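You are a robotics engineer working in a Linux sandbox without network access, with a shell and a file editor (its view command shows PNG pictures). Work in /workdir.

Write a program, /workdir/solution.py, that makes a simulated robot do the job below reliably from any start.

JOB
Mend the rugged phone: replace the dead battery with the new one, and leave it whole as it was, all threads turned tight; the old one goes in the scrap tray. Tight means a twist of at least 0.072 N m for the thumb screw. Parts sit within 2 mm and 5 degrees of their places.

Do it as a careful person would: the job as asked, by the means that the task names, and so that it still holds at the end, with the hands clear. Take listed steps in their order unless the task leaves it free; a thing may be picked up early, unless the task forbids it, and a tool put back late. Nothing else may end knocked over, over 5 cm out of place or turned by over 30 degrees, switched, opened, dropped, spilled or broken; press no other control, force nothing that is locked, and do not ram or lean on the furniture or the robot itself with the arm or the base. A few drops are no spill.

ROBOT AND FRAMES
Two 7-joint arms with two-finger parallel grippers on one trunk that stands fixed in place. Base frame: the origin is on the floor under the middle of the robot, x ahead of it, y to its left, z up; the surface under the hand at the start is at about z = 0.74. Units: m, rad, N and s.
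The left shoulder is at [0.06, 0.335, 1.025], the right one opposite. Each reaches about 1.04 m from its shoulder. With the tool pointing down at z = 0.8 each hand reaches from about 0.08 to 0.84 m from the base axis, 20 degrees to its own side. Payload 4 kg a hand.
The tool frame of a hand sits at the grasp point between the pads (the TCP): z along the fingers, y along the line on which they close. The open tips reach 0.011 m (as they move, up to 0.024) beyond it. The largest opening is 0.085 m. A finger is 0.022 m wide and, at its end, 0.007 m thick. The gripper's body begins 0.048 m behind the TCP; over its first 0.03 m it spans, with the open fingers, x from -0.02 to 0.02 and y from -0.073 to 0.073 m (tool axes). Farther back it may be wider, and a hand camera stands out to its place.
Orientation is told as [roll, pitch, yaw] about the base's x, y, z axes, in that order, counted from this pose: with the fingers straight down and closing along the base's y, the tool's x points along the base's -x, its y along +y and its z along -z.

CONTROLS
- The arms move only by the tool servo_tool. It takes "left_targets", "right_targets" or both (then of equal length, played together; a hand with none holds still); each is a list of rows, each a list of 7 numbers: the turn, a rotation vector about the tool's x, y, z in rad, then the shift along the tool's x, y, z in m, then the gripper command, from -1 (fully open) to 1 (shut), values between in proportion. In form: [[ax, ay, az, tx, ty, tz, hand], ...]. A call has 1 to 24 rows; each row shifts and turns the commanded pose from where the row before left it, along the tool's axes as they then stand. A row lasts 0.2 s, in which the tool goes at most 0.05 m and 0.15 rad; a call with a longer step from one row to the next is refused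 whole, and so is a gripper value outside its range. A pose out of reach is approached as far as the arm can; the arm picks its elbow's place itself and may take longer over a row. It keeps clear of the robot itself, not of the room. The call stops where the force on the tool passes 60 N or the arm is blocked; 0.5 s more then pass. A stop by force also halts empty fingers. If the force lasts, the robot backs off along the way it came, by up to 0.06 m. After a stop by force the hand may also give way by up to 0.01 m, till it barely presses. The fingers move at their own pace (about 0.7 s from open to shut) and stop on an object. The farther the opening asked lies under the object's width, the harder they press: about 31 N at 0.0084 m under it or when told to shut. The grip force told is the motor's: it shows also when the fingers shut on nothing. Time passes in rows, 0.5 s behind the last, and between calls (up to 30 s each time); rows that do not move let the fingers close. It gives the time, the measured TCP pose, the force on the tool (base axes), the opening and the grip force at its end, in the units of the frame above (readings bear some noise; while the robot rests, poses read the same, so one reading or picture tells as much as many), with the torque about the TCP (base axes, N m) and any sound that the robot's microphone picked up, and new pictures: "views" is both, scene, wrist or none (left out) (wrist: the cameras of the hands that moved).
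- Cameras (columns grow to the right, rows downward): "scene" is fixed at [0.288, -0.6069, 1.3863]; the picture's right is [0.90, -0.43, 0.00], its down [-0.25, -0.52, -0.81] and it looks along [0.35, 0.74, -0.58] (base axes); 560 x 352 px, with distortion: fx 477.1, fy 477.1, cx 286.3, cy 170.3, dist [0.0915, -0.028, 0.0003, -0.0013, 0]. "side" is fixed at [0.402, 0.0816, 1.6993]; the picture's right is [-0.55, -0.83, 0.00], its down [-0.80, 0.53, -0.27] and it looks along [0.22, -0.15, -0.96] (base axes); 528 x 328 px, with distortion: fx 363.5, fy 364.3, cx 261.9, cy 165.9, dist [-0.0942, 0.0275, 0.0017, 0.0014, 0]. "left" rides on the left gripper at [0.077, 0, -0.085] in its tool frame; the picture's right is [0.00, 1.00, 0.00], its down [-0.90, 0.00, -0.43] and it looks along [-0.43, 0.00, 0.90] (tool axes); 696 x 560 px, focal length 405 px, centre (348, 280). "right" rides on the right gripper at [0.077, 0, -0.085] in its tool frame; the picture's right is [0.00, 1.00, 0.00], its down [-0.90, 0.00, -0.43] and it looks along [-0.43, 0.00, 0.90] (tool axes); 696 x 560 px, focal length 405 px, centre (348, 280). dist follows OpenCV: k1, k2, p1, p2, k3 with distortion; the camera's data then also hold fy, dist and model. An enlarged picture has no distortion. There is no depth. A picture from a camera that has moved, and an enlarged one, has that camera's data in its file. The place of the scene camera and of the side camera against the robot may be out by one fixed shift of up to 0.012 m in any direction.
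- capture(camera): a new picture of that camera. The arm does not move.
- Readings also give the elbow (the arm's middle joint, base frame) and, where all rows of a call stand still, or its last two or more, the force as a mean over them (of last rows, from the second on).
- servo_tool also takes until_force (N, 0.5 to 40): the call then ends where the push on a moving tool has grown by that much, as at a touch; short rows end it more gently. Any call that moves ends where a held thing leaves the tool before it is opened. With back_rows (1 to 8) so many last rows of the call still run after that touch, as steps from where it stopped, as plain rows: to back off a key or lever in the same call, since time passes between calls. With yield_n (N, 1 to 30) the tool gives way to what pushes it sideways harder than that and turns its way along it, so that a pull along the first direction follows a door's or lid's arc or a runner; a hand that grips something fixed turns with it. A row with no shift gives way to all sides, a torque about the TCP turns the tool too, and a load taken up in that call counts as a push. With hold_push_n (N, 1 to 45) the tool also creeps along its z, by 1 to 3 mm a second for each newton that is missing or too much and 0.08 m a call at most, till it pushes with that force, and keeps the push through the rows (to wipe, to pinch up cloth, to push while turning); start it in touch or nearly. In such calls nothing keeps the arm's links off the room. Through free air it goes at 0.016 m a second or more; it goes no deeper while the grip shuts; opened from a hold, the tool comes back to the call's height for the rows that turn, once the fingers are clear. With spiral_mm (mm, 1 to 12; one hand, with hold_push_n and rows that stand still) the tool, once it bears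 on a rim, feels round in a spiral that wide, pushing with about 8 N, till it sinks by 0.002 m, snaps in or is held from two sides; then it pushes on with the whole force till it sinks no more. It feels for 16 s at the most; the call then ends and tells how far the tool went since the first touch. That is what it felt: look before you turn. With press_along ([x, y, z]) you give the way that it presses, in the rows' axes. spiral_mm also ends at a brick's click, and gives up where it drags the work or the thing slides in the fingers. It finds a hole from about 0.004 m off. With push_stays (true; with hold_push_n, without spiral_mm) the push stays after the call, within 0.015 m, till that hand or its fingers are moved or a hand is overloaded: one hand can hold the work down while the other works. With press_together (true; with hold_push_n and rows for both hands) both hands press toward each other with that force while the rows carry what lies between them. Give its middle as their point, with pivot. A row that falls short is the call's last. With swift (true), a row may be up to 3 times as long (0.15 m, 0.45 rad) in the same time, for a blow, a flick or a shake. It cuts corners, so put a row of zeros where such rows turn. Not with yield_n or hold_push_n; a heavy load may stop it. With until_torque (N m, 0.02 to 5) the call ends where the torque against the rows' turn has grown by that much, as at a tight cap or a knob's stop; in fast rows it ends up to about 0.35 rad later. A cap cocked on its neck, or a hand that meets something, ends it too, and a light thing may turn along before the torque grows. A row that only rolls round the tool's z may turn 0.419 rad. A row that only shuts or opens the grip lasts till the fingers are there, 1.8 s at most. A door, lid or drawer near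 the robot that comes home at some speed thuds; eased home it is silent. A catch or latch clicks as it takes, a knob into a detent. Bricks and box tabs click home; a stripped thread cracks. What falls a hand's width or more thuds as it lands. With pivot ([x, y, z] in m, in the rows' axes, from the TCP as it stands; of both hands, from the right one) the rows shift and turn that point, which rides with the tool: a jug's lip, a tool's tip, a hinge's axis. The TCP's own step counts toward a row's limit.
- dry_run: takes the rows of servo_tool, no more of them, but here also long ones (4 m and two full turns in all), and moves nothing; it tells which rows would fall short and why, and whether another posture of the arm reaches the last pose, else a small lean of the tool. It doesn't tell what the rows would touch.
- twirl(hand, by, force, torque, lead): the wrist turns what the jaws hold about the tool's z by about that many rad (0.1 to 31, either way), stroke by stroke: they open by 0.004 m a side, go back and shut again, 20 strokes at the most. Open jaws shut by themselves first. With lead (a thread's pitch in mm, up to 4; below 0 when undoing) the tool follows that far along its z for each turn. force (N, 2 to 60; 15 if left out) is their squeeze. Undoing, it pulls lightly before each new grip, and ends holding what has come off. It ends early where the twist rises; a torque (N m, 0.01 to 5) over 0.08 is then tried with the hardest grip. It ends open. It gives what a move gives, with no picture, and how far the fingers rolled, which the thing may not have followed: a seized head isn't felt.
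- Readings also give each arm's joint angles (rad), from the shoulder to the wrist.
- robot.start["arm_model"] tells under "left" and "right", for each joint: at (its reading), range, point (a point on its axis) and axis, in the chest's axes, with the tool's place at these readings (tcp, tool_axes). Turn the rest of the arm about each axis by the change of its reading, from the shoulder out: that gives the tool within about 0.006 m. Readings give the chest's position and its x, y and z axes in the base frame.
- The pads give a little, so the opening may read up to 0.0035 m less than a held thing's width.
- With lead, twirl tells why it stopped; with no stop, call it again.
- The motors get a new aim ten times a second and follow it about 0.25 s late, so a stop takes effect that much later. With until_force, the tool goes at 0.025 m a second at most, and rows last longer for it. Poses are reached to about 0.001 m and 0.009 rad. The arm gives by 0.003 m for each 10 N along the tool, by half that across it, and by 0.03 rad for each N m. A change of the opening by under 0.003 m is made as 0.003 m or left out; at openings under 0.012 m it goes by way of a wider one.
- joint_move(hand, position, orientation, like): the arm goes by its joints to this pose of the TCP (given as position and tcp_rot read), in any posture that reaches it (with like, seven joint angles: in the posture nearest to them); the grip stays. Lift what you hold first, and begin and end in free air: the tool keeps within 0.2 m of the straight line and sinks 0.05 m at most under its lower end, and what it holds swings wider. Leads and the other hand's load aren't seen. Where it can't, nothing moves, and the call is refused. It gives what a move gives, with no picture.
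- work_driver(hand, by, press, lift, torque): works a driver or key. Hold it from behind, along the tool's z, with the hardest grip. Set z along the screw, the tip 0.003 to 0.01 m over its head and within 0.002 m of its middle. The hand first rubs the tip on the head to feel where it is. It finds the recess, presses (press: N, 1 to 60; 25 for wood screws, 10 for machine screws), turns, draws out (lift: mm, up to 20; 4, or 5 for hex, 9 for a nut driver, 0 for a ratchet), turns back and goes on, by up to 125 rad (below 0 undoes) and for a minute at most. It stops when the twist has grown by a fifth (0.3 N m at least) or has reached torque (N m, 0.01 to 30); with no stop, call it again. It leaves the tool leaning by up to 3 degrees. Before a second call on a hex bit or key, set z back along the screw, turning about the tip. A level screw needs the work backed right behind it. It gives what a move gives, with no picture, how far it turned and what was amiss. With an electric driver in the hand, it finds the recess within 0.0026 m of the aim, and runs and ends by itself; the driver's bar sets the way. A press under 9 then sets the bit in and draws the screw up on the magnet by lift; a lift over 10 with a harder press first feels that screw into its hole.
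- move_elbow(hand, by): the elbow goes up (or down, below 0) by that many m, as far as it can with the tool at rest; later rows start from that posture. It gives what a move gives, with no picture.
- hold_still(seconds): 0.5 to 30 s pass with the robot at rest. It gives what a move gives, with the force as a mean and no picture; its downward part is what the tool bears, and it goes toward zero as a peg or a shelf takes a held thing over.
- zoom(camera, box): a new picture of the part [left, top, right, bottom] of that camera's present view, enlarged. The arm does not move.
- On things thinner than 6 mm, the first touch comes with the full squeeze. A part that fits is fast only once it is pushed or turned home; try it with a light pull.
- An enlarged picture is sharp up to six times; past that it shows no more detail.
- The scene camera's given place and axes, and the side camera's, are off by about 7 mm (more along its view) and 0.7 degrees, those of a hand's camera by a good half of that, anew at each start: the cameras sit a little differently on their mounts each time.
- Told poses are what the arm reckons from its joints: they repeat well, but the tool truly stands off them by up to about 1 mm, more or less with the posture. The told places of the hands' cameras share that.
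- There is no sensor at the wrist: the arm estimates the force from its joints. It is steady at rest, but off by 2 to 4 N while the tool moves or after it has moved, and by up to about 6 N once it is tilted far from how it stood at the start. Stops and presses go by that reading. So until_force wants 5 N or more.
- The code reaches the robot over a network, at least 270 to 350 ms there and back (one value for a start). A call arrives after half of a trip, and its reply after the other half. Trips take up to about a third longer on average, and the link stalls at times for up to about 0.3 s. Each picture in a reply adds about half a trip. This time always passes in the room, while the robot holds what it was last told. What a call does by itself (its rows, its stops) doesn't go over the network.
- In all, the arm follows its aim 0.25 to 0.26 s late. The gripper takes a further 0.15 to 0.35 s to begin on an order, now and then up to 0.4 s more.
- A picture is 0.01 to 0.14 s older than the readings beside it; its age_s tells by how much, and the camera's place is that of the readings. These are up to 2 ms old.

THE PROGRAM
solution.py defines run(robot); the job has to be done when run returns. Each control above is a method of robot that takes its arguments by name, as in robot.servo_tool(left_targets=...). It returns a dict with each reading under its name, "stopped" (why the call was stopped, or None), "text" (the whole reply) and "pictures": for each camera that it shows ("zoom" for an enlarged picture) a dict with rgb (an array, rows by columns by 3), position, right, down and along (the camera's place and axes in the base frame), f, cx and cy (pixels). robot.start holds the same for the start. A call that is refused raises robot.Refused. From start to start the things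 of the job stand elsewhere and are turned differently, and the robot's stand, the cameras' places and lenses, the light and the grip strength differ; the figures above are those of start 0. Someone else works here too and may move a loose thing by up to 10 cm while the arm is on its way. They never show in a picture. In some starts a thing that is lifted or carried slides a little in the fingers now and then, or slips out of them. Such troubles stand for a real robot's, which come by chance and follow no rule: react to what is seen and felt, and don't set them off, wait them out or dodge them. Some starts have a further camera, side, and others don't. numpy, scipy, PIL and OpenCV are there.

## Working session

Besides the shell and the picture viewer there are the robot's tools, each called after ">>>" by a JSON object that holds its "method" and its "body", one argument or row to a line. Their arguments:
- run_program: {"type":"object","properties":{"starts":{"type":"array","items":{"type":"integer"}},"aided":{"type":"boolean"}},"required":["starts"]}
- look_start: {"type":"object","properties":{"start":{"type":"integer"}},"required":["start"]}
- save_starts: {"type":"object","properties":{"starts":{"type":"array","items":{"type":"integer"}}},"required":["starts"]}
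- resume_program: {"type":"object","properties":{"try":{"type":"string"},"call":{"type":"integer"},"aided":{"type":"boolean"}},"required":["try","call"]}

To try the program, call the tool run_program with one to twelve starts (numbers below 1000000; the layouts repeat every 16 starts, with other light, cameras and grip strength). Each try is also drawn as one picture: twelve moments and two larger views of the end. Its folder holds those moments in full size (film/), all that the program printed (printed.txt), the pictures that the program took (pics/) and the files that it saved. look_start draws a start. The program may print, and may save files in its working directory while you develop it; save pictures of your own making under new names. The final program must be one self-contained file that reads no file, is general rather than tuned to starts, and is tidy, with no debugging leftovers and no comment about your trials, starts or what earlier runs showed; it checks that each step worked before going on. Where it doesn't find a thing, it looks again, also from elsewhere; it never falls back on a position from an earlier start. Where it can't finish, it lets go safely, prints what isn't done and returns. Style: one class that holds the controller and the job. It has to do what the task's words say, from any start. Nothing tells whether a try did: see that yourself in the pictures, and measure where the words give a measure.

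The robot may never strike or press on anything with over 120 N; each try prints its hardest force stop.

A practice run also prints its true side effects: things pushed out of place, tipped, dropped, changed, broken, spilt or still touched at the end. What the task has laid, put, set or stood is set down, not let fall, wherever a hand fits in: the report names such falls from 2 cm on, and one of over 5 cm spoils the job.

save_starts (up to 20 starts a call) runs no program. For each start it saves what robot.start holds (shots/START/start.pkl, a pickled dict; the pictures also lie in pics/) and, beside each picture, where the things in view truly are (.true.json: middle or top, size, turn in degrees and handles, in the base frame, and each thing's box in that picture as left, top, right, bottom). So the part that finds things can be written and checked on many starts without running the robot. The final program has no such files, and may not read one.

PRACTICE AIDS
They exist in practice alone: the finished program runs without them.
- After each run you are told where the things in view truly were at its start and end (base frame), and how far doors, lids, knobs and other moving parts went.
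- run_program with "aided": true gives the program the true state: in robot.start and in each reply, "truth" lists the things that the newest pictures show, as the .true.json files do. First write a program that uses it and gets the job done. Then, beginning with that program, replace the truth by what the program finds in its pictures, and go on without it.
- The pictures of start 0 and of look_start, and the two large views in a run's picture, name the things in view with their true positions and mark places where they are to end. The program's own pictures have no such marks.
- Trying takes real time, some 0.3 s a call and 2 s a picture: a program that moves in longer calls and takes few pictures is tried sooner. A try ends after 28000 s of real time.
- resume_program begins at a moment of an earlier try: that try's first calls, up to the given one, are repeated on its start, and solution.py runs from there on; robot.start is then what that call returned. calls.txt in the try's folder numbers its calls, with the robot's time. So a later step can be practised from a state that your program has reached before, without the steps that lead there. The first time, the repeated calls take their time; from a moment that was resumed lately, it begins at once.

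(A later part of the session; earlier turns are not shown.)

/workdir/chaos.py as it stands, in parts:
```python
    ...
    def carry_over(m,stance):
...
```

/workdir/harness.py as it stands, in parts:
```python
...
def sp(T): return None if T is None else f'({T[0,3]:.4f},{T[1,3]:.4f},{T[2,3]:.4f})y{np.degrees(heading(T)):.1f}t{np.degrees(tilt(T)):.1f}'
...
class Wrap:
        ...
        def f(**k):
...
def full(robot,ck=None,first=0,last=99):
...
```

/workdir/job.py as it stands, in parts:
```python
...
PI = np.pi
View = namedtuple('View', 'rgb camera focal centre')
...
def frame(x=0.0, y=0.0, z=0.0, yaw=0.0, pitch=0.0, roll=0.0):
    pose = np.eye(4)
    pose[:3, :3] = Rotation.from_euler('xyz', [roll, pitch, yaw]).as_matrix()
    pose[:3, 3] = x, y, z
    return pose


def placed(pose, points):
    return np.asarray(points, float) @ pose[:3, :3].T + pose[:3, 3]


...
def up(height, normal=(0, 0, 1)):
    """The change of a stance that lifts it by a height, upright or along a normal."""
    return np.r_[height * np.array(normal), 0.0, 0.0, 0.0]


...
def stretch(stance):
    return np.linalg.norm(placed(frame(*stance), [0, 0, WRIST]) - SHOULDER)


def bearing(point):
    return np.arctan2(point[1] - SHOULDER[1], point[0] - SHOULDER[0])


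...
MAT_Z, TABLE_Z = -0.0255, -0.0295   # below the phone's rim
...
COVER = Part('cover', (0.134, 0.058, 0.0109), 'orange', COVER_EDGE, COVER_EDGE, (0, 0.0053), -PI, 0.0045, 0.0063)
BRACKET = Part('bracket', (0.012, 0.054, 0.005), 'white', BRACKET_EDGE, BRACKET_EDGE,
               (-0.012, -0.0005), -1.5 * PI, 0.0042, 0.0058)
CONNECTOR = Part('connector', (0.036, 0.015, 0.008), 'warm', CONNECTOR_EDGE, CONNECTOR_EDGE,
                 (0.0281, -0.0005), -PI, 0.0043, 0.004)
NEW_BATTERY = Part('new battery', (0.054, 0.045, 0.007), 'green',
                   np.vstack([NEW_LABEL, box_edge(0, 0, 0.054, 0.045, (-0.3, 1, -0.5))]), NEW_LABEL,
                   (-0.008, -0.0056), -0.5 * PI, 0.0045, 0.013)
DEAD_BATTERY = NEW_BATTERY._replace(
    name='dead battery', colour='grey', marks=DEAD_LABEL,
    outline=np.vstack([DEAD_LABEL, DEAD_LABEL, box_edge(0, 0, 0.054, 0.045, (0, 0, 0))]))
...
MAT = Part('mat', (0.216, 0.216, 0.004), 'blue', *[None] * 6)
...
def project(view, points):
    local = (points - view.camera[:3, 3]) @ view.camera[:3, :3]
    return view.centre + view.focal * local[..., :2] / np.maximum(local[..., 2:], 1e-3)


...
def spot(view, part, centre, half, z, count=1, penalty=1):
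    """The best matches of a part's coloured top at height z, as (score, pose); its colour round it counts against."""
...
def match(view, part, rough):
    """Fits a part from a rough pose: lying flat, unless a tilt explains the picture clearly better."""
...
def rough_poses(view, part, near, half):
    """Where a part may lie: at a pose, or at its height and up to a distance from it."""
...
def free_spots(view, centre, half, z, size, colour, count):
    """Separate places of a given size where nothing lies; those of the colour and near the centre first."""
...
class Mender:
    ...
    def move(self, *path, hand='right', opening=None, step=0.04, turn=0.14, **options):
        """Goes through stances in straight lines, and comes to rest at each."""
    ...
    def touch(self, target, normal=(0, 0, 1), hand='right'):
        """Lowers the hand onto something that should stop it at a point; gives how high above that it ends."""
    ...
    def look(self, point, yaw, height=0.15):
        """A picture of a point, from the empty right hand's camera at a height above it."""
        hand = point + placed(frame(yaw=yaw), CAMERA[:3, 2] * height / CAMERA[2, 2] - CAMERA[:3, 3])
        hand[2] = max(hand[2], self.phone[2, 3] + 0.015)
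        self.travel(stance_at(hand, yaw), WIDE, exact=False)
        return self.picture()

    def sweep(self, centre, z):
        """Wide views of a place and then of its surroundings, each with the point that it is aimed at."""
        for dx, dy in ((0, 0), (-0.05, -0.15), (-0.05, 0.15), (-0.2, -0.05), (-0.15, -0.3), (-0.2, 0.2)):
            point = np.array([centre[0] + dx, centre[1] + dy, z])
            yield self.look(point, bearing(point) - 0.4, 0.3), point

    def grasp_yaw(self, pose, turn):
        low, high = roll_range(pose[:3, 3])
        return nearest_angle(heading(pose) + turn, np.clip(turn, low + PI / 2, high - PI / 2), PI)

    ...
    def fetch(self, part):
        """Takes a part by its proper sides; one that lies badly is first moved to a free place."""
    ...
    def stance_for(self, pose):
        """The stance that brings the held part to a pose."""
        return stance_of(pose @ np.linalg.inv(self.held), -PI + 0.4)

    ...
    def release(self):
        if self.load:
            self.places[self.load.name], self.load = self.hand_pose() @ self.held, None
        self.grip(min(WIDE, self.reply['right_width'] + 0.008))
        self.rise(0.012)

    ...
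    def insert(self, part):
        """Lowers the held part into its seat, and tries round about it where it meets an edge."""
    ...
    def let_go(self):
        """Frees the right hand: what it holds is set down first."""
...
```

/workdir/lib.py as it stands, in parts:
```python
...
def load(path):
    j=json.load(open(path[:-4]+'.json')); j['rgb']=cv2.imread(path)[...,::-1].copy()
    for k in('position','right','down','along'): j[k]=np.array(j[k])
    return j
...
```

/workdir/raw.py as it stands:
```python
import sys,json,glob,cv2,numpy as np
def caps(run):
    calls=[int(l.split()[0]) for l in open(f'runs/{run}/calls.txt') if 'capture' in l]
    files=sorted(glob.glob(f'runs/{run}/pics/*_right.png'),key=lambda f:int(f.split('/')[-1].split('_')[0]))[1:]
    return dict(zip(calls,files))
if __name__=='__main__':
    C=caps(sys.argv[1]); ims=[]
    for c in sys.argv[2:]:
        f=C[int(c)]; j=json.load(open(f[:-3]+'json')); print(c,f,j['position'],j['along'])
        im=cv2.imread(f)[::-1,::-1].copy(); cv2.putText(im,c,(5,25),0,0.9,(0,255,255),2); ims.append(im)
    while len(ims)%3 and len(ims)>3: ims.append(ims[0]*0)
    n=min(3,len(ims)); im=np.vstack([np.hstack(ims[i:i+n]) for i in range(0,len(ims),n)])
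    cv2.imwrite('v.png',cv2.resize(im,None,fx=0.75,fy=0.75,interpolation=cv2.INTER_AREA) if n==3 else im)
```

View /workdir/v.png

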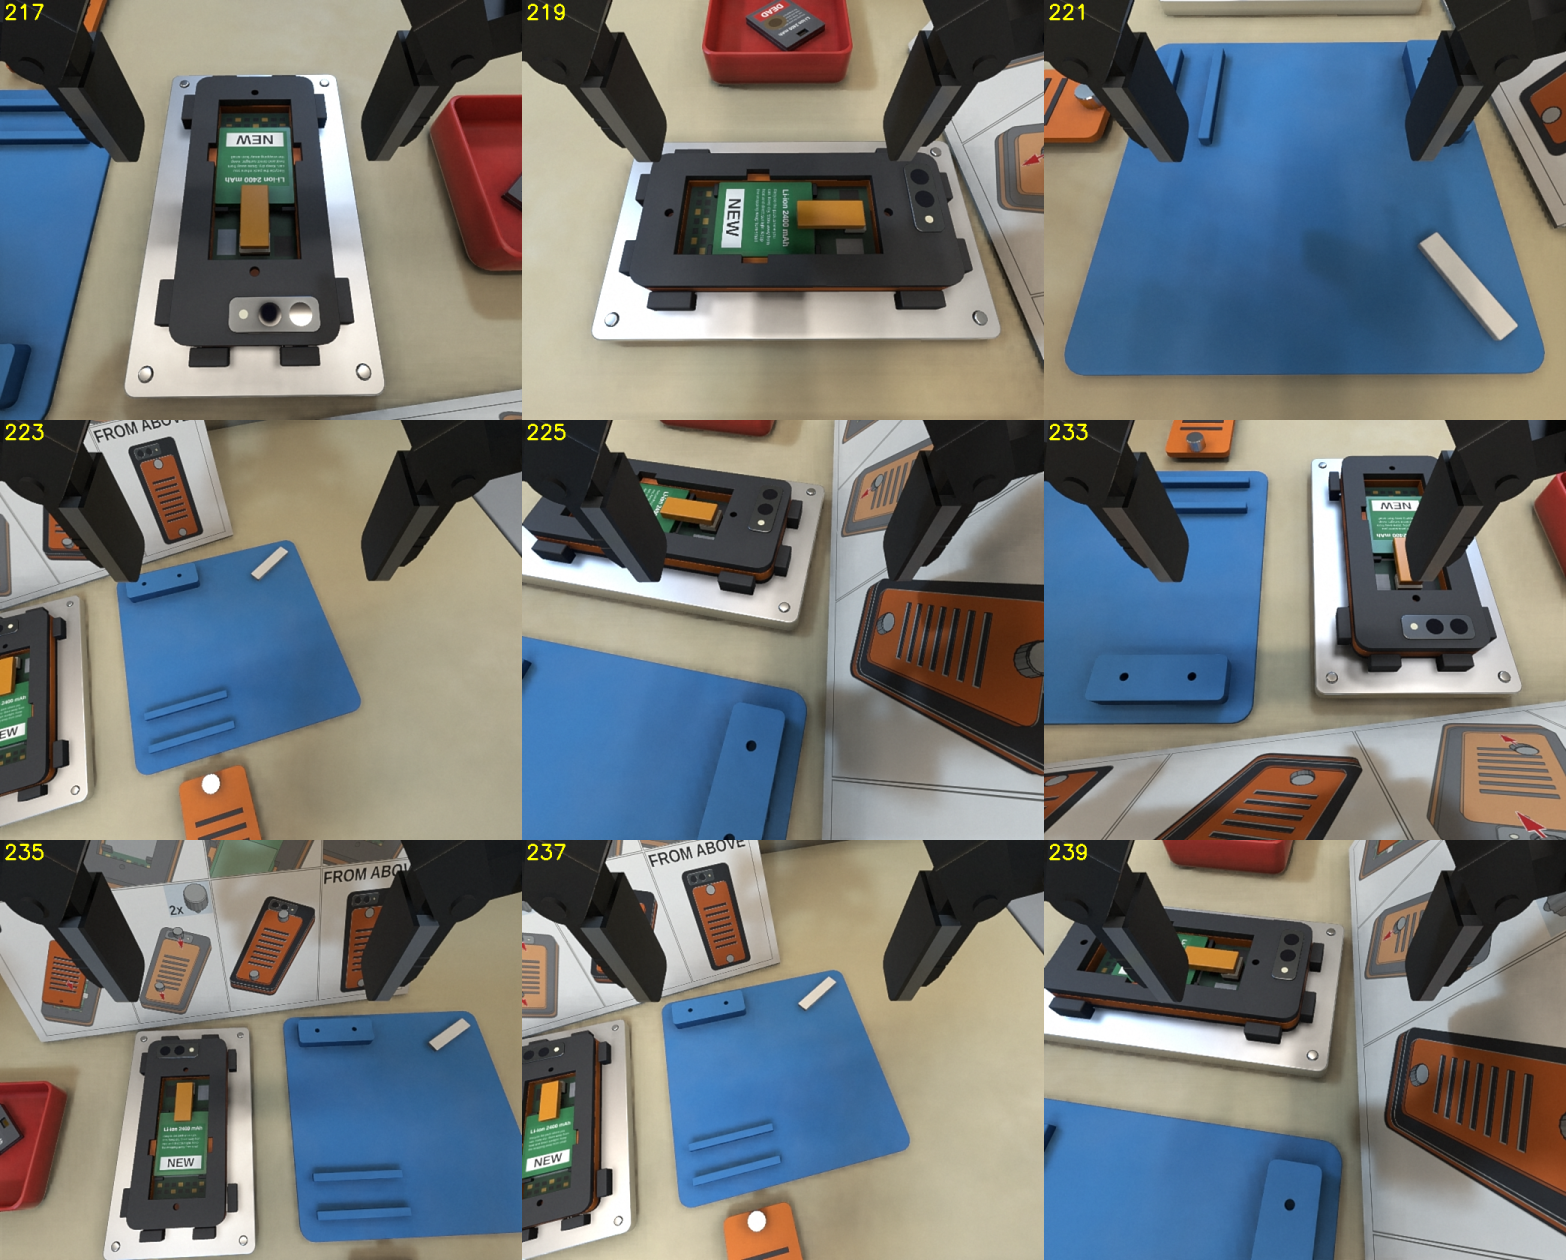

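```bash
cd /workdir; cat off.py | head -40; cat > t40.py <<'E'
from off import *
import raw
np.set_printoptions(precision=4,suppress=True,linewidth=200)
def rawview(f):
    j=json.load(open(f[:-3]+'json')); cam=np.eye(4); cam[:3,:3]=np.array([j['right'],j['down'],j['along']]).T; cam[:3,3]=j['position']
    return View(cv2.imread(f)[...,::-1].astype(np.float32),cam,j['f'],np.array([j['cx'],j['cy']])-0.5)
if __name__=='__main__':
  C=raw.caps('076_start209')
  for c,pt in ((221,(0.635,-0.265)),(223,(0.635,-0.265)),(237,(0.65,-0.24)),(225,(0.72,-0.10))):
    v=rawview(C[c]); near=frame(*pt,0.749)
    print(c,[(round(s,2),sp(p)) for s,p in spot(v,BRACKET,near[:3,3],0.2,0.749,5)])
    for r in rough_poses(v,BRACKET,near,0.2 if c!=225 else 0.05):
        p,s=match(v,BRACKET,r); print('   ',sp(r),sp(p),round(s,2))
    px=project(v,np.array([0.716,-0.3,0.749])).astype(int); 
    if 0<px[0]<696 and 0<px[1]<560: print('  colour',v.rgb[px[1],px[0]])
E
python3 t40.py
```

```text
import pickle, json, cv2, numpy as np, re
from job import *
from harness import sp
def view(run,n,fix):
    j=json.load(open(f'runs/{run}/pics/{n:03d}_right.json'))
    rgb=cv2.imread(f'runs/{run}/pics/{n:03d}_right.png')[:,:,::-1].astype(np.float32)
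    cam=np.eye(4); cam[:3,:3]=np.array([j['right'],j['down'],j['along']]).T; cam[:3,3]=j['position']
    return rgb,cam,j
def handview(run,n,pos,rot,fix):
    rgb,cam,j=view(run,n,fix)
    hand=frame(*pos,rot[2],rot[1],rot[0])@frame(z=-TIP)
    return corrected(View(rgb,hand@CAMERA,j['f'],np.array([j['cx'],j['cy']])-0.5),fix)
def state(run,k): return pickle.load(open(f'runs/{run}/ck_{k}.pkl','rb'))[1]
221 [(np.float32(0.74), '(0.7910,-0.1610,0.7490)y-54.0t0.0'), (np.float32(0.61), '(0.7130,-0.3050,0.7490)y30.0t0.0'), (np.float32(0.56), '(0.7710,-0.1830,0.7490)y-30.0t0.0'), (np.float32(0.43), '(0.8130,-0.1450,0.7490)y-54.0t0.0'), (np.float32(0.21), '(0.5470,-0.0750,0.7490)y-90.0t0.0')]
    (0.6350,-0.2650,0.7490)y0.0t0.0 (0.6297,-0.2697,0.7490)y-3.4t0.0 0.0
    (0.7910,-0.1610,0.7490)y-54.0t0.0 (0.7950,-0.1574,0.7464)y-53.5t0.0 0.53
    (0.7130,-0.3050,0.7490)y30.0t0.0 (0.7121,-0.3042,0.7494)y32.0t0.0 1.0
    (0.7710,-0.1830,0.7490)y-30.0t0.0 (0.7718,-0.1756,0.7493)y-23.9t0.0 0.14
  colour [199. 192. 179.]
223 [(np.float32(0.75), '(0.7050,-0.0690,0.7490)y-90.0t0.0'), (np.float32(0.71), '(0.5470,-0.0690,0.7490)y-90.0t0.0'), (np.float32(0.7), '(0.7670,-0.1810,0.7490)y6.0t0.0'), (np.float32(0.68), '(0.7710,-0.2090,0.7490)y6.0t0.0'), (np.float32(0.68), '(0.6750,-0.0690,0.7490)y-90.0t0.0')]
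    (0.6350,-0.2650,0.7490)y0.0t0.0 (0.6313,-0.2698,0.7490)y-3.4t0.0 0.0
    (0.7050,-0.0690,0.7490)y-90.0t0.0 (0.7148,-0.0653,0.7374)y-89.5t0.0 0.68
    (0.5470,-0.0690,0.7490)y-90.0t0.0 (0.5481,-0.0696,0.7439)y-89.6t0.0 0.62
    (0.7670,-0.1810,0.7490)y6.0t0.0 (0.7557,-0.1791,0.7577)y-4.0t21.0 0.92
  colour [204. 194. 180.]
237 [(np.float32(0.73), '(0.7720,-0.2100,0.7490)y6.0t0.0'), (np.float32(0.67), '(0.8520,-0.1480,0.7490)y0.0t0.0'), (np.float32(0.67), '(0.7700,-0.0380,0.7490)y-90.0t0.0'), (np.float32(0.66), '(0.7040,-0.0700,0.7490)y-90.0t0.0'), (np.float32(0.65), '(0.7520,-0.0600,0.7490)y6.0t0.0')]
    (0.6500,-0.2400,0.7490)y0.0t0.0 (0.6459,-0.2353,0.7490)y-1.7t0.0 0.0
    (0.7720,-0.2100,0.7490)y6.0t0.0 (0.7661,-0.2068,0.7549)y6.7t24.1 0.8
    (0.8520,-0.1480,0.7490)y0.0t0.0 (0.8481,-0.1476,0.7542)y3.7t0.0 0.21
    (0.7700,-0.0380,0.7490)y-90.0t0.0 (0.7645,-0.0428,0.7565)y-88.5t0.0 0.18
  colour [223. 213. 196.]
225 [(np.float32(0.72), '(0.7240,-0.0160,0.7490)y0.0t0.0'), (np.float32(0.7), '(0.8800,0.0700,0.7490)y-42.0t0.0'), (np.float32(0.7), '(0.8240,-0.0120,0.7490)y-36.0t0.0'), (np.float32(0.68), '(0.7560,-0.0920,0.7490)y6.0t0.0'), (np.float32(0.66), '(0.7240,-0.0560,0.7490)y0.0t0.0')]
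    (0.7200,-0.1000,0.7490)y0.0t0.0 (0.7215,-0.0986,0.7491)y-2.2t0.0 0.26
    (0.7560,-0.0920,0.7490)y6.0t0.0 (0.7549,-0.0909,0.7524)y6.5t0.0 0.48
    (0.6900,-0.0780,0.7490)y-90.0t0.0 (0.6946,-0.0792,0.7504)y-89.6t0.0 0.62
    (0.7540,-0.0640,0.7490)y12.0t0.0 (0.7566,-0.0644,0.7516)y6.6t0.0 0.45
```

```bash
cd /workdir; cat harness.py; cat stub.py; cat chaos.py; cat ed.py; cat scan.py
```

```text
import numpy as np, pickle, json, functools, time, traceback, sys
import job
from job import *
np.set_printoptions(precision=4,suppress=True,linewidth=200)
LOG=[]
def log(*a):
    with open('log.txt','a') as f: f.write(' '.join(str(x) for x in a)+'\n')
def sp(T): return None if T is None else f'({T[0,3]:.4f},{T[1,3]:.4f},{T[2,3]:.4f})y{np.degrees(heading(T)):.1f}t{np.degrees(tilt(T)):.1f}'
def show(x):
    if isinstance(x,Part): return x.name
    if isinstance(x,View): return 'view'
    if isinstance(x,np.ndarray) and x.shape==(4,4): return sp(x)
    if isinstance(x,np.ndarray) and x.ndim>1: return f'arr{x.shape}'
    if isinstance(x,(float,np.floating)): return f'{x:.4f}'
    if isinstance(x,(list,tuple)): return '['+', '.join(show(i) for i in x[:4])+(' ..%d'%len(x) if len(x)>4 else '')+']'
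    return str(x)
class Wrap:
    def __init__(s,robot,n=0): s.r=robot; s.start=robot.start; s.Refused=robot.Refused; s.n=n; s.m=None; s.tr=None
    def __getattr__(s,name):
        def f(**k):
            r=getattr(s.r,name)(**k); s.n+=1
            if r.get('truth'): s.tr=r['truth']
            if name in('capture','zoom'): log(f'      [{s.n}] {name}'); return r
            h='left' if 'left_targets' in k or k.get('hand')=='left' else 'right'
            extra=[l[:130] for l in r['text'].split('\n') if not l.startswith(('left_','right_','chest','clock','stopped','right joints','left joints','stops so far'))]
            rows=k.get(h+'_targets',[]); o={a:b for a,b in k.items() if 'targets' not in a and a not in('swift','press_along')}
            e=(np.array(r[h+'_position'])-s.m.aim[h][:3,3])*1e3
            log(f"      [{s.n}] {h[0]}{len(rows)} {o or ''} t={r['clock']} p={r[h+'_position']} e={e.round(1)} r={r[h+'_tcp_rot']} F={r[h+'_wrist_force']} Tz={r[h+'_ft_torque'][2]} w={r[h+'_width']} g={r[h+'_gripper_force']}",('elb=%s j7=%s'%(r['left_elbow'],r['left_joint angles'][6]) if h=='left' else ''),(r['stopped'] or '').replace('the force on the tool changed by as much as was asked','FORCE').replace('stopped in ','').replace('; the commanded pose is now the measured pose','')[:160],extra or '')
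            return r
        return f
def trace(obj,name,method=True):
    f=getattr(obj,name)
    @functools.wraps(f)
    def g(*a,**k):
        args=', '.join(show(x) for x in (a[1:] if method else a))[:70]
        if method and name not in('see_load','touch'): log(f'  >{name}({args})')
        t=time.process_time()
        r=f(*a,**k)
        if r is not None or not method: log(f'    {name}({args}) = {show(r)}'+('' if method else f' cpu{time.process_time()-t:.1f}'))
        return r
    setattr(obj,name,g)
SKIP={'hand_pose','phone_is_held','follow','play','move','travel','rise','grip','picture','look','sweep','grasp_yaw','seat_of','in_seat','on_phone','stance_for','carry_over','viewpoint','holding_path','screw_stroke','stand_aside','steps','work','trim','attempt','place_of','screw_point','headroom'}
def instrument():
    for n,f in list(vars(Mender).items()):
        if callable(f) and not n.startswith('_') and n not in SKIP: trace(Mender,n)
    for n in('match','recognise','calibrate','free_spots','spot'): trace(job,n,False)
def save(m,tag):
    d={k:v for k,v in m.__dict__.items() if k not in('robot','reply')}
    d['load']=d['load'] and d['load'].name
    pickle.dump((m.robot.n,d),open(f'ck_{tag}.pkl','wb')); log(f'=== checkpoint {tag} call {m.robot.n} t={m.reply["clock"]}')
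def begin(robot,ck=None):
    instrument(); w=Wrap(robot)
    m=Mender(w); w.m=m
    if ck:
        w.n,d=pickle.load(open(ck,'rb')); m.__dict__.update(d)
        dev=np.linalg.norm(robot.start['right_position']-m.aim['right'][:3,3]); log('resume deviation',dev)
        if dev>0.003: print('DIVERGED',dev)
        m.follow('right')
        m.load={p.name:p for p in(COVER,BRACKET,CONNECTOR,NEW_BATTERY,DEAD_BATTERY)}.get(d['load'])
    return m
def truth(m,*names):
    for t in m.robot.tr or []:
        if any(n in t['name'] for n in names): log('    TRUTH',*[v for k,v in t.items() if k not in('box','size')])

def full(robot,ck=None,first=0,last=99):
    m=begin(robot,ck)
    import builtins
    job.print=lambda *a:(builtins.print(m.reply['clock'],*a),log('!!!',*a))
    steps=m.steps()
    for i,st in enumerate(steps):
        if i<first or i>last: continue
        log('#### STEP',i,st[0],m.reply['clock'])
        if not m.attempt(*st[1:]): print('FAILED',st[0]); break
        save(m,str(i))
    else: print('ALL DONE')
    m.attempt(m.clear_hands)
    return m
import sys; sys.path.insert(0,'/workdir')
import harness
def run(robot): harness.full(robot)
import harness, builtins, os
from harness import *
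def full(robot,odds,ck=None,first=0,last=11,most=2):
    rng=np.random.default_rng(int(abs(robot.start['right_position'][0]*1e4+robot.start['left_position'][1]*1e7+robot.start['right_position'][2]*1e5))+int(os.environ.get('SEED',0)))
    count={}
    plain=Mender.carry_over
    def carry_over(m,stance):
        part=m.load; key=(part.name,m.stepno)
        if count.get(key,0)<most and rng.random()<odds.get(part.name,0):
            count[key]=count.get(key,0)+1
            f=float(np.clip(rng.uniform(-0.25,1.25),0,1))
            here=m.stance['right']; s=here+f*(stance-here)
            R=frame(yaw=s[3])[:3,:3]
            s[:3]+=R@[rng.normal(0,0.003),rng.uniform(-0.014,0.014),0]
            s[3:]+=[rng.normal(0,0.04),rng.normal(0,0.04),rng.normal(0,0.08)]
            s=s+up(-m.headroom(s))
            m.travel(s)
            m.load=None; m.grip(min(WIDE,m.reply['right_width']+0.012)); m.load=part
            m.robot.capture(camera='right')
            t=[(x['centre'],x['yaw'],x['tilt']) for x in m.robot.tr or [] if part.name.split()[-1] in x['name'].split()[-1] and (part.name not in BATTERIES or part.name==x['name']) or (part is COVER and 'screw' in x['name'])]
            t=[(list((np.array(c)-m.phone[:3,3]).round(3).tolist()),y,tl) for c,y,tl in t]
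            log('DROP',m.robot.n,part.name,f'f={f:.2f}',t)
            m.lose_load()
        plain(m,stance)
    Mender.carry_over=carry_over
    m=begin(robot,ck)
    job.print=lambda *a:log('!!!',*a)
    for i,st in enumerate(m.steps()):
        if i<first or i>last: continue
        m.stepno=i
        log('#### STEP',i,st[0],m.reply['clock'])
        if not m.attempt(*st[1:]): print('FAILED',st[0]); break
        save(m,str(i))
    else: print('ALL DONE')
    m.attempt(m.clear_hands)
class Ed:
    def __init__(s,f='/workdir/job.py'): s.f=f; s.s=open(f).read()
    def rep(s,a,b):
        assert s.s.count(a)==1,(s.s.count(a),a); s.s=s.s.replace(a,b)
    def between(s,a,b,new):
        i=s.s.index(a); j=s.s.index(b,i) if b else len(s.s); s.s=s.s[:i]+new+s.s[j:]
    def save(s): compile(s.s,s.f,'exec'); open(s.f,'w').write(s.s)
import re,glob,sys,numpy as np
for f in sorted(sum([glob.glob(f'runs/{r}_start*/log.txt') for r in sys.argv[1:]],[])):
    out=[];step=None
    for l in open(f):
        m=re.match(r'#### STEP (\d+)',l)
        if m: step=m.group(1)
        m=re.match(r'\s+measure\((.*?), \(([-\d.]+),([-\d.]+),([-\d.]+)\)y([-\d.]+)t([\d.]+)\) = \(([-\d.]+),([-\d.]+),([-\d.]+)\)y([-\d.]+)',l)
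        if m:
            a=np.array(m.groups()[1:4],float);b=np.array(m.groups()[6:9],float)
            if np.linalg.norm(a-b)>0.008: out.append(f'S{step} {m.group(1)} {1000*np.linalg.norm(a-b):.0f}mm')
        m=re.match(r'\s+>seek\((.*?), (.*)\)',l)
        if m and not (m.group(1)=='new battery' and not any('seek new' in o for o in out) and 'nan' in l): out.append(f'S{step} seek {m.group(1)}'+(' (lost)' if 'nan' in l else ''))
        elif m: out.append('seek new')
        m=re.match(r'\s+take\((.*?),.*= False',l)
        if m: out.append(f'S{step} takeFalse {m.group(1)}')
        if l.startswith('!!!'): out.append('!'+l[13:45].strip())
    out=[o for o in out if o!='seek new']
    if out: print(f[5:-8],' | '.join(out))
```

```bash
cd /workdir; cat > collect.py <<'E'
import harness, pickle
from harness import *
NAMES={'battery bracket':BRACKET,'battery connector':CONNECTOR,'new battery':NEW_BATTERY,'dead battery':DEAD_BATTERY,'back cover':COVER}
def tpose(t,part): return frame(t['centre'][0],t['centre'][1],t['centre'][2]+part.size[2]/2,np.radians(t['yaw']+90))
def scatter(m,part,rng,T):
    mat=m.places[MAT.name][:3,3]
    centre=mat+[rng.uniform(-0.2,0.08),rng.uniform(-0.17,0.1),0]
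    if rng.random()<0.3: centre=m.phone[:3,3]*[1,1,0]+[rng.uniform(-0.2,0.08),rng.uniform(-0.1,0.1),mat[2]]
    view=m.look(centre,bearing(centre)-0.4,0.26)
    spots=free_spots(view,centre,0.12,centre[2]-0.002,(0.07,0.07),rng.choice(['blue','table']),4)
    spots=[s for s in spots if s[0]<m.phone[0,3]+0.1]
    if not spots: return
    m.places[part.name]=T[part.name]
    m.fetch(part)
    point=spots[0]; top=point[2]+part.size[2]
    stance=m.stance_for(frame(*point[:2],top,0))
    stance[3]=-PI+0.4+rng.uniform(-1.6,1.6) if stretch(stance)<0.69 else stance[3]
    m.carry_over(stance); m.move(stance+up(0.014)); m.touch(stance[:3]); m.release()
def shot(m,data,T,tag,view):
    for t in m.robot.tr or []:
        if t['name'] in NAMES: T[NAMES[t['name']].name]=tpose(t,NAMES[t['name']])
    data.append(dict(tag=tag,png=cv2.imencode('.png',view.rgb.astype(np.uint8))[1],camera=view.camera,focal=view.focal,centre=view.centre,phone=m.phone.copy(),T=T))
def run(robot):
    rng=np.random.default_rng(int(abs(robot.start['right_position'][0]*1e4+robot.start['left_position'][1]*1e7)))
    m=harness.full(robot,last=7); data=[]
    T={p.name:m.places[p.name] for p in NAMES.values()}
    for k in range(6):
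        T=dict(T)
        for part in (BRACKET,CONNECTOR) if k%2 else (BRACKET,):
            try: scatter(m,part,rng,T)
            except Trouble as t:
                print('trouble',t); m.let_go()
            g=m.places[part.name][:3,3].copy(); g[2]=m.phone[2,3]-0.02
            shot(m,data,T,('any',k),m.look(g,bearing(g)-0.4,0.3))
            g=T[part.name]; shot(m,data,T,('close',k,part.name),m.look(g[:3,3],m.grasp_yaw(g,part.turn)))
        g=T[BRACKET.name]; a=rng.uniform(0,2*PI); c=g[:3,3]+rng.uniform(0.05,0.1)*np.array([np.cos(a),np.sin(a),0]); c[0]=min(c[0],m.phone[0,3]+0.09)
        shot(m,data,T,('wrong',k,c),m.look(c,m.grasp_yaw(frame(*c),BRACKET.turn)))
        for i,(view,point) in zip(range(3),m.sweep(c,m.phone[2,3]+MAT_Z)): shot(m,data,T,('wide',k,point),view)
        c=placed(m.phone,[rng.uniform(-0.1,0.13),rng.choice([-0.05,0.05,-0.15]),-0.02]); shot(m,data,T,('wrong',k,c),m.look(c,m.grasp_yaw(frame(*c,rng.uniform(-1.5,1.5)),BRACKET.turn)))
        pickle.dump(data,open('data.pkl','wb'))
E
cat > solution.py <<'E'
import sys; sys.path.insert(0,'/workdir')
import collect
def run(robot): collect.run(robot)
E
python3 -c "import collect"; grep -h TRUTH runs/075_start170/log.txt | head -3
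```

```text
(no output)
```

>>> {"method": "run_program", "body": {
  "starts": [209,0,2,3,4,8,9,17,22,28,133,150],
  "aided": true
}}

```text
start 209: the program ran to its end; ended at 1101 s after 477 calls; force stops 0; side effects: none; picture: runs/077_start209/film.png
truly, at the start (base frame, m): new battery middle [0.627, -0.193, 0.747], turned -125.0 degrees; back cover middle [0.619, -0.02, 0.769], turned -90.0 degrees; thumb screw middle [0.56, -0.02, 0.775], turned -90.0 degrees; thumb screw middle [0.678, -0.02, 0.775], turned -90.0 degrees; fix scrap top [0.618, 0.17, 0.744], turned -90.0 degrees; rugged phone middle [0.628, -0.02, 0.762], turned -90.0 degrees; scrap tray middle [0.618, 0.17, 0.755], turned -90.0 degrees; leaflet middle [0.846, -0.05, 0.873], turned -84.0 degrees
truly, at the end (base frame, m): new battery middle [0.627, -0.193, 0.747], turned -125.0 degrees; back cover middle [0.445, -0.185, 0.745], turned -90.0 degrees; battery connector middle [0.527, 0.085, 0.744], turned 23.0 degrees; battery bracket middle [0.489, -0.276, 0.743], turned 58.0 degrees; thumb screw middle [0.386, -0.185, 0.751], turned 11.0 degrees; thumb screw middle [0.504, -0.185, 0.751], turned 24.0 degrees; dead battery middle [0.611, -0.022, 0.766], turned -93.0 degrees; fix scrap top [0.618, 0.17, 0.744], turned -90.0 degrees; rugged phone middle [0.629, -0.022, 0.768], turned -92.0 degrees; leaflet middle [0.846, -0.05, 0.873], turned -84.0 degrees; scrap tray middle [0.618, 0.17, 0.755], turned -90.0 degrees
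431.2 Trouble: the open phone was not seen in its jig.
448.2 Trouble: the open phone was not seen in its jig.
465.2 Trouble: the open phone was not seen in its jig.
481.9 Trouble: the open phone was not seen in its jig.
498.5 Trouble: the open phone was not seen in its jig.
515.3 Trouble: the open phone was not seen in its jig.
532.3 Trouble: the open phone was not seen in its jig.
548.9 Trouble: the open phone was not seen in its jig.
FAILED scrap the dead battery

start 0: the program ran to its end; ended at 1063 s after 450 calls; force stops 0; side effects: none; picture: runs/077_start0/film.png
truly, at the start (base frame, m): new battery middle [0.683, -0.166, 0.747], turned -86.0 degrees; back cover middle [0.669, -0.02, 0.769], turned -90.0 degrees; thumb screw middle [0.61, -0.02, 0.775], turned -90.0 degrees; thumb screw middle [0.728, -0.02, 0.775], turned -90.0 degrees; fix scrap top [0.516, -0.033, 0.744], turned -90.0 degrees; scrap tray middle [0.516, -0.033, 0.755], turned -90.0 degrees; rugged phone middle [0.678, -0.02, 0.762], turned -90.0 degrees
truly, at the end (base frame, m): new battery middle [0.683, -0.166, 0.747], turned -86.0 degrees; back cover middle [0.494, -0.188, 0.745], turned -90.0 degrees; battery bracket middle [0.681, -0.102, 0.743], turned 19.0 degrees; thumb screw middle [0.435, -0.188, 0.751], turned 26.0 degrees; thumb screw middle [0.553, -0.187, 0.751], turned 13.0 degrees; dead battery middle [0.524, -0.031, 0.747], turned -90.0 degrees; fix scrap top [0.516, -0.033, 0.744], turned -90.0 degrees; rugged phone middle [0.678, -0.021, 0.762], turned -90.0 degrees; scrap tray middle [0.516, -0.033, 0.755], turned -90.0 degrees; leaflet middle [0.902, -0.044, 0.873], turned -86.0 degrees
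ALL DONE
trouble the connector slipped out of the fingers

start 2: the program ran to its end; ended at 1077 s after 451 calls; force stops 0; side effects: none; picture: runs/077_start2/film.png
truly, at the start (base frame, m): new battery middle [0.735, -0.181, 0.747], turned -58.0 degrees; back cover middle [0.669, 0.03, 0.769], turned -90.0 degrees; thumb screw middle [0.61, 0.03, 0.775], turned -90.0 degrees; thumb screw middle [0.728, 0.03, 0.775], turned -90.0 degrees; fix scrap top [0.668, 0.22, 0.744], turned -90.0 degrees; scrap tray middle [0.668, 0.22, 0.755], turned -90.0 degrees; rugged phone middle [0.678, 0.03, 0.762], turned -90.0 degrees
truly, at the end (base frame, m): new battery middle [0.735, -0.181, 0.747], turned -58.0 degrees; back cover middle [0.495, -0.141, 0.745], turned -90.0 degrees; battery connector middle [0.499, -0.006, 0.744], turned -72.0 degrees; battery bracket middle [0.663, -0.2, 0.747], turned 61.0 degrees; thumb screw middle [0.436, -0.141, 0.751], turned 19.0 degrees; thumb screw middle [0.554, -0.141, 0.751], turned 34.0 degrees; fix scrap top [0.668, 0.22, 0.744], turned -90.0 degrees; rugged phone middle [0.678, 0.03, 0.762], turned -90.0 degrees; scrap tray middle [0.668, 0.22, 0.755], turned -90.0 degrees; leaflet middle [0.909, 0.034, 0.873], turned -86.0 degrees
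ALL DONE

start 3: the program ran to its end; ended at 940 s after 419 calls; force stops 0; side effects: none; picture: runs/077_start3/film.png
truly, at the start (base frame, m): new battery middle [0.663, -0.331, 0.747], turned -57.0 degrees; back cover middle [0.619, -0.12, 0.769], turned -90.0 degrees; thumb screw middle [0.56, -0.12, 0.775], turned -90.0 degrees; thumb screw middle [0.678, -0.12, 0.775], turned -90.0 degrees; fix scrap top [0.618, 0.07, 0.744], turned -90.0 degrees; scrap tray middle [0.618, 0.07, 0.755], turned -90.0 degrees; rugged phone middle [0.628, -0.12, 0.762], turned -90.0 degrees; leaflet middle [0.87, 0.005, 0.873], turned -90.0 degrees
truly, at the end (base frame, m): new battery middle [0.663, -0.331, 0.747], turned -57.0 degrees; back cover middle [0.445, -0.284, 0.745], turned -90.0 degrees; battery connector middle [0.62, -0.271, 0.748], turned 10.0 degrees; thumb screw middle [0.386, -0.285, 0.751], turned 25.0 degrees; thumb screw middle [0.504, -0.285, 0.751], turned 26.0 degrees; fix scrap top [0.618, 0.07, 0.744], turned -90.0 degrees; rugged phone middle [0.628, -0.119, 0.762], turned -90.0 degrees; scrap tray middle [0.618, 0.07, 0.755], turned -90.0 degrees; leaflet middle [0.87, 0.005, 0.873], turned -90.0 degrees
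ALL DONE

start 4: the program ran to its end; ended at 1147 s after 473 calls; force stops 0; side effects: none; picture: runs/077_start4/film.png
truly, at the start (base frame, m): new battery middle [0.747, -0.286, 0.747], turned -65.0 degrees; back cover middle [0.719, -0.07, 0.769], turned -90.0 degrees; thumb screw middle [0.66, -0.07, 0.775], turned -90.0 degrees; thumb screw middle [0.778, -0.07, 0.775], turned -90.0 degrees; fix scrap top [0.718, 0.12, 0.744], turned -90.0 degrees; rugged phone middle [0.728, -0.07, 0.762], turned -90.0 degrees; scrap tray middle [0.718, 0.12, 0.755], turned -90.0 degrees
truly, at the end (base frame, m): new battery middle [0.747, -0.286, 0.747], turned -65.0 degrees; back cover middle [0.544, -0.233, 0.745], turned -90.0 degrees; battery connector middle [0.745, -0.207, 0.748], turned -131.0 degrees; battery bracket middle [0.667, -0.301, 0.747], turned -59.0 degrees; thumb screw middle [0.485, -0.232, 0.751], turned 29.0 degrees; thumb screw middle [0.603, -0.232, 0.751], turned 26.0 degrees; dead battery middle [0.728, 0.124, 0.747], turned -145.0 degrees; fix scrap top [0.718, 0.12, 0.744], turned -90.0 degrees; rugged phone middle [0.728, -0.069, 0.762], turned -90.0 degrees; leaflet middle [0.943, -0.01, 0.873], turned -89.0 degrees; scrap tray middle [0.718, 0.12, 0.755], turned -90.0 degrees
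ALL DONE

start 8: the program ran to its end; ended at 990 s after 418 calls; force stops 0; side effects: none; picture: runs/077_start8/film.png
truly, at the start (base frame, m): new battery middle [0.589, -0.229, 0.753], turned -102.0 degrees; back cover middle [0.619, -0.07, 0.769], turned -90.0 degrees; thumb screw middle [0.56, -0.07, 0.775], turned -90.0 degrees; thumb screw middle [0.678, -0.07, 0.775], turned -90.0 degrees; fix scrap top [0.618, 0.12, 0.744], turned -90.0 degrees; rugged phone middle [0.628, -0.07, 0.762], turned -90.0 degrees; scrap tray middle [0.618, 0.12, 0.755], turned -90.0 degrees
truly, at the end (base frame, m): new battery middle [0.589, -0.229, 0.753], turned -102.0 degrees; back cover middle [0.446, -0.241, 0.745], turned -90.0 degrees; battery connector middle [0.672, -0.222, 0.748], turned -29.0 degrees; battery bracket middle [0.483, -0.131, 0.743], turned -73.0 degrees; thumb screw middle [0.387, -0.241, 0.751], turned 24.0 degrees; thumb screw middle [0.505, -0.241, 0.751], turned 28.0 degrees; dead battery middle [0.623, 0.122, 0.747], turned -90.0 degrees; fix scrap top [0.618, 0.12, 0.744], turned -90.0 degrees; rugged phone middle [0.627, -0.07, 0.762], turned -90.0 degrees; scrap tray middle [0.618, 0.12, 0.755], turned -90.0 degrees; leaflet middle [0.869, -0.015, 0.873], turned -88.0 degrees
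ALL DONE

start 9: the program ran to its end; ended at 1091 s after 458 calls; force stops 0; side effects: none; picture: runs/077_start9/film.png
truly, at the start (base frame, m): new battery middle [0.627, -0.174, 0.747], turned -84.0 degrees; back cover middle [0.619, 0.03, 0.769], turned -90.0 degrees; thumb screw middle [0.56, 0.03, 0.775], turned -90.0 degrees; thumb screw middle [0.678, 0.03, 0.775], turned -90.0 degrees; fix scrap top [0.618, 0.22, 0.744], turned -90.0 degrees; scrap tray middle [0.618, 0.22, 0.755], turned -90.0 degrees; rugged phone middle [0.628, 0.03, 0.762], turned -90.0 degrees
truly, at the end (base frame, m): new battery middle [0.627, -0.174, 0.747], turned -84.0 degrees; back cover middle [0.445, -0.136, 0.745], turned -90.0 degrees; battery connector middle [0.49, -0.206, 0.744], turned -80.0 degrees; battery bracket middle [0.44, -0.038, 0.743], turned 48.0 degrees; thumb screw middle [0.386, -0.137, 0.751], turned 22.0 degrees; thumb screw middle [0.504, -0.136, 0.751], turned 8.0 degrees; dead battery middle [0.627, 0.223, 0.747], turned -135.0 degrees; fix scrap top [0.618, 0.22, 0.744], turned -90.0 degrees; rugged phone middle [0.628, 0.03, 0.762], turned -90.0 degrees; scrap tray middle [0.618, 0.22, 0.755], turned -90.0 degrees; leaflet middle [0.868, -0.071, 0.873], turned -89.0 degrees
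ALL DONE

start 17: the program ran to its end; ended at 1011 s after 439 calls; force stops 0; side effects: none; picture: runs/077_start17/film.png
truly, at the start (base frame, m): new battery middle [0.627, -0.193, 0.747], turned -125.0 degrees; back cover middle [0.619, -0.02, 0.769], turned -90.0 degrees; thumb screw middle [0.56, -0.02, 0.775], turned -90.0 degrees; thumb screw middle [0.678, -0.02, 0.775], turned -90.0 degrees; fix scrap top [0.618, 0.17, 0.744], turned -90.0 degrees; scrap tray middle [0.618, 0.17, 0.755], turned -90.0 degrees; rugged phone middle [0.628, -0.02, 0.762], turned -90.0 degrees
truly, at the end (base frame, m): new battery middle [0.627, -0.193, 0.747], turned -125.0 degrees; back cover middle [0.445, -0.184, 0.745], turned -90.0 degrees; battery connector middle [0.585, -0.253, 0.748], turned -39.0 degrees; battery bracket middle [0.487, -0.041, 0.743], turned 96.0 degrees; thumb screw middle [0.386, -0.184, 0.751], turned 28.0 degrees; thumb screw middle [0.504, -0.184, 0.751], turned 29.0 degrees; dead battery middle [0.623, 0.172, 0.747], turned -138.0 degrees; fix scrap top [0.618, 0.17, 0.744], turned -90.0 degrees; rugged phone middle [0.628, -0.02, 0.762], turned -90.0 degrees; scrap tray middle [0.618, 0.17, 0.755], turned -90.0 degrees; leaflet middle [0.846, -0.05, 0.873], turned -84.0 degrees
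ALL DONE

start 22: the program ran to its end; ended at 1039 s after 438 calls; force stops 0; side effects: none; picture: runs/077_start22/film.png
truly, at the start (base frame, m): new battery middle [0.654, -0.189, 0.747], turned -86.0 degrees; back cover middle [0.619, -0.02, 0.769], turned -90.0 degrees; thumb screw middle [0.56, -0.02, 0.775], turned -90.0 degrees; thumb screw middle [0.678, -0.02, 0.775], turned -90.0 degrees; fix scrap top [0.618, 0.17, 0.744], turned -90.0 degrees; scrap tray middle [0.618, 0.17, 0.755], turned -90.0 degrees; rugged phone middle [0.628, -0.02, 0.762], turned -90.0 degrees
truly, at the end (base frame, m): new battery middle [0.654, -0.189, 0.747], turned -86.0 degrees; back cover middle [0.444, -0.187, 0.745], turned -90.0 degrees; battery bracket middle [0.59, -0.269, 0.747], turned 125.0 degrees; thumb screw middle [0.385, -0.187, 0.751], turned 13.0 degrees; thumb screw middle [0.503, -0.187, 0.751], turned 25.0 degrees; dead battery middle [0.623, 0.172, 0.747], turned -138.0 degrees; fix scrap top [0.618, 0.17, 0.744], turned -90.0 degrees; rugged phone middle [0.627, -0.019, 0.762], turned -90.0 degrees; scrap tray middle [0.618, 0.17, 0.755], turned -90.0 degrees; leaflet middle [0.862, -0.032, 0.873], turned -94.0 degrees
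298.1 Trouble: the cover slipped out of the fingers.
ALL DONE

start 28: the program ran to its end; ended at 1001 s after 437 calls; force stops 0; side effects: none; picture: runs/077_start28/film.png
truly, at the start (base frame, m): new battery middle [0.638, -0.173, 0.747], turned -113.0 degrees; back cover middle [0.619, -0.02, 0.769], turned -90.0 degrees; thumb screw middle [0.56, -0.02, 0.775], turned -90.0 degrees; thumb screw middle [0.678, -0.02, 0.775], turned -90.0 degrees; fix scrap top [0.618, 0.17, 0.744], turned -90.0 degrees; scrap tray middle [0.618, 0.17, 0.755], turned -90.0 degrees; rugged phone middle [0.628, -0.02, 0.762], turned -90.0 degrees; leaflet middle [0.863, -0.026, 0.873], turned -86.0 degrees
truly, at the end (base frame, m): new battery middle [0.638, -0.173, 0.747], turned -113.0 degrees; back cover middle [0.444, -0.188, 0.745], turned -90.0 degrees; battery connector middle [0.565, -0.296, 0.748], turned -130.0 degrees; battery bracket middle [0.485, -0.067, 0.743], turned 103.0 degrees; thumb screw middle [0.385, -0.188, 0.751], turned 27.0 degrees; thumb screw middle [0.503, -0.188, 0.751], turned 25.0 degrees; fix scrap top [0.618, 0.17, 0.744], turned -90.0 degrees; rugged phone middle [0.627, -0.02, 0.762], turned -90.0 degrees; leaflet middle [0.863, -0.026, 0.873], turned -86.0 degrees; scrap tray middle [0.618, 0.17, 0.755], turned -90.0 degrees
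ALL DONE

start 133: the program ran to its end; ended at 1203 s after 527 calls; force stops 0; side effects: none; picture: runs/077_start133/film.png
truly, at the start (base frame, m): new battery middle [0.652, -0.176, 0.747], turned -78.0 degrees; back cover middle [0.619, -0.02, 0.769], turned -90.0 degrees; thumb screw middle [0.56, -0.02, 0.775], turned -90.0 degrees; thumb screw middle [0.678, -0.02, 0.775], turned -90.0 degrees; fix scrap top [0.618, 0.17, 0.744], turned -90.0 degrees; scrap tray middle [0.618, 0.17, 0.755], turned -90.0 degrees; rugged phone middle [0.628, -0.02, 0.762], turned -90.0 degrees
truly, at the end (base frame, m): new battery middle [0.652, -0.176, 0.747], turned -78.0 degrees; back cover middle [0.445, -0.177, 0.745], turned -90.0 degrees; battery bracket middle [0.583, -0.251, 0.747], turned -25.0 degrees; thumb screw middle [0.387, -0.177, 0.751], turned 20.0 degrees; thumb screw middle [0.504, -0.177, 0.751], turned 27.0 degrees; dead battery middle [0.622, 0.171, 0.747], turned -138.0 degrees; fix scrap top [0.618, 0.17, 0.744], turned -90.0 degrees; rugged phone middle [0.628, -0.02, 0.762], turned -90.0 degrees; scrap tray middle [0.618, 0.17, 0.755], turned -90.0 degrees; leaflet middle [0.866, 0.009, 0.873], turned -88.0 degrees
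ALL DONE
trouble the connector could not be gripped

start 150: the program ran to its end; ended at 1010 s after 442 calls; force stops 0; side effects: none; picture: runs/077_start150/film.png
truly, at the start (base frame, m): new battery middle [0.654, -0.189, 0.747], turned -86.0 degrees; back cover middle [0.619, -0.02, 0.769], turned -90.0 degrees; thumb screw middle [0.56, -0.02, 0.775], turned -90.0 degrees; thumb screw middle [0.678, -0.02, 0.775], turned -90.0 degrees; fix scrap top [0.618, 0.17, 0.744], turned -90.0 degrees; scrap tray middle [0.618, 0.17, 0.755], turned -90.0 degrees; rugged phone middle [0.628, -0.02, 0.762], turned -90.0 degrees; leaflet middle [0.862, -0.032, 0.873], turned -94.0 degrees
truly, at the end (base frame, m): new battery middle [0.654, -0.189, 0.747], turned -86.0 degrees; back cover middle [0.444, -0.188, 0.745], turned -91.0 degrees; battery connector middle [0.569, -0.28, 0.748], turned -80.0 degrees; battery bracket middle [0.489, -0.363, 0.743], turned -97.0 degrees; thumb screw middle [0.385, -0.188, 0.751], turned 17.0 degrees; thumb screw middle [0.503, -0.189, 0.751], turned 24.0 degrees; dead battery middle [0.623, 0.172, 0.747], turned -138.0 degrees; fix scrap top [0.618, 0.17, 0.744], turned -90.0 degrees; rugged phone middle [0.628, -0.02, 0.762], turned -90.0 degrees; scrap tray middle [0.618, 0.17, 0.755], turned -90.0 degrees; leaflet middle [0.862, -0.032, 0.873], turned -94.0 degrees
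ALL DONE
```

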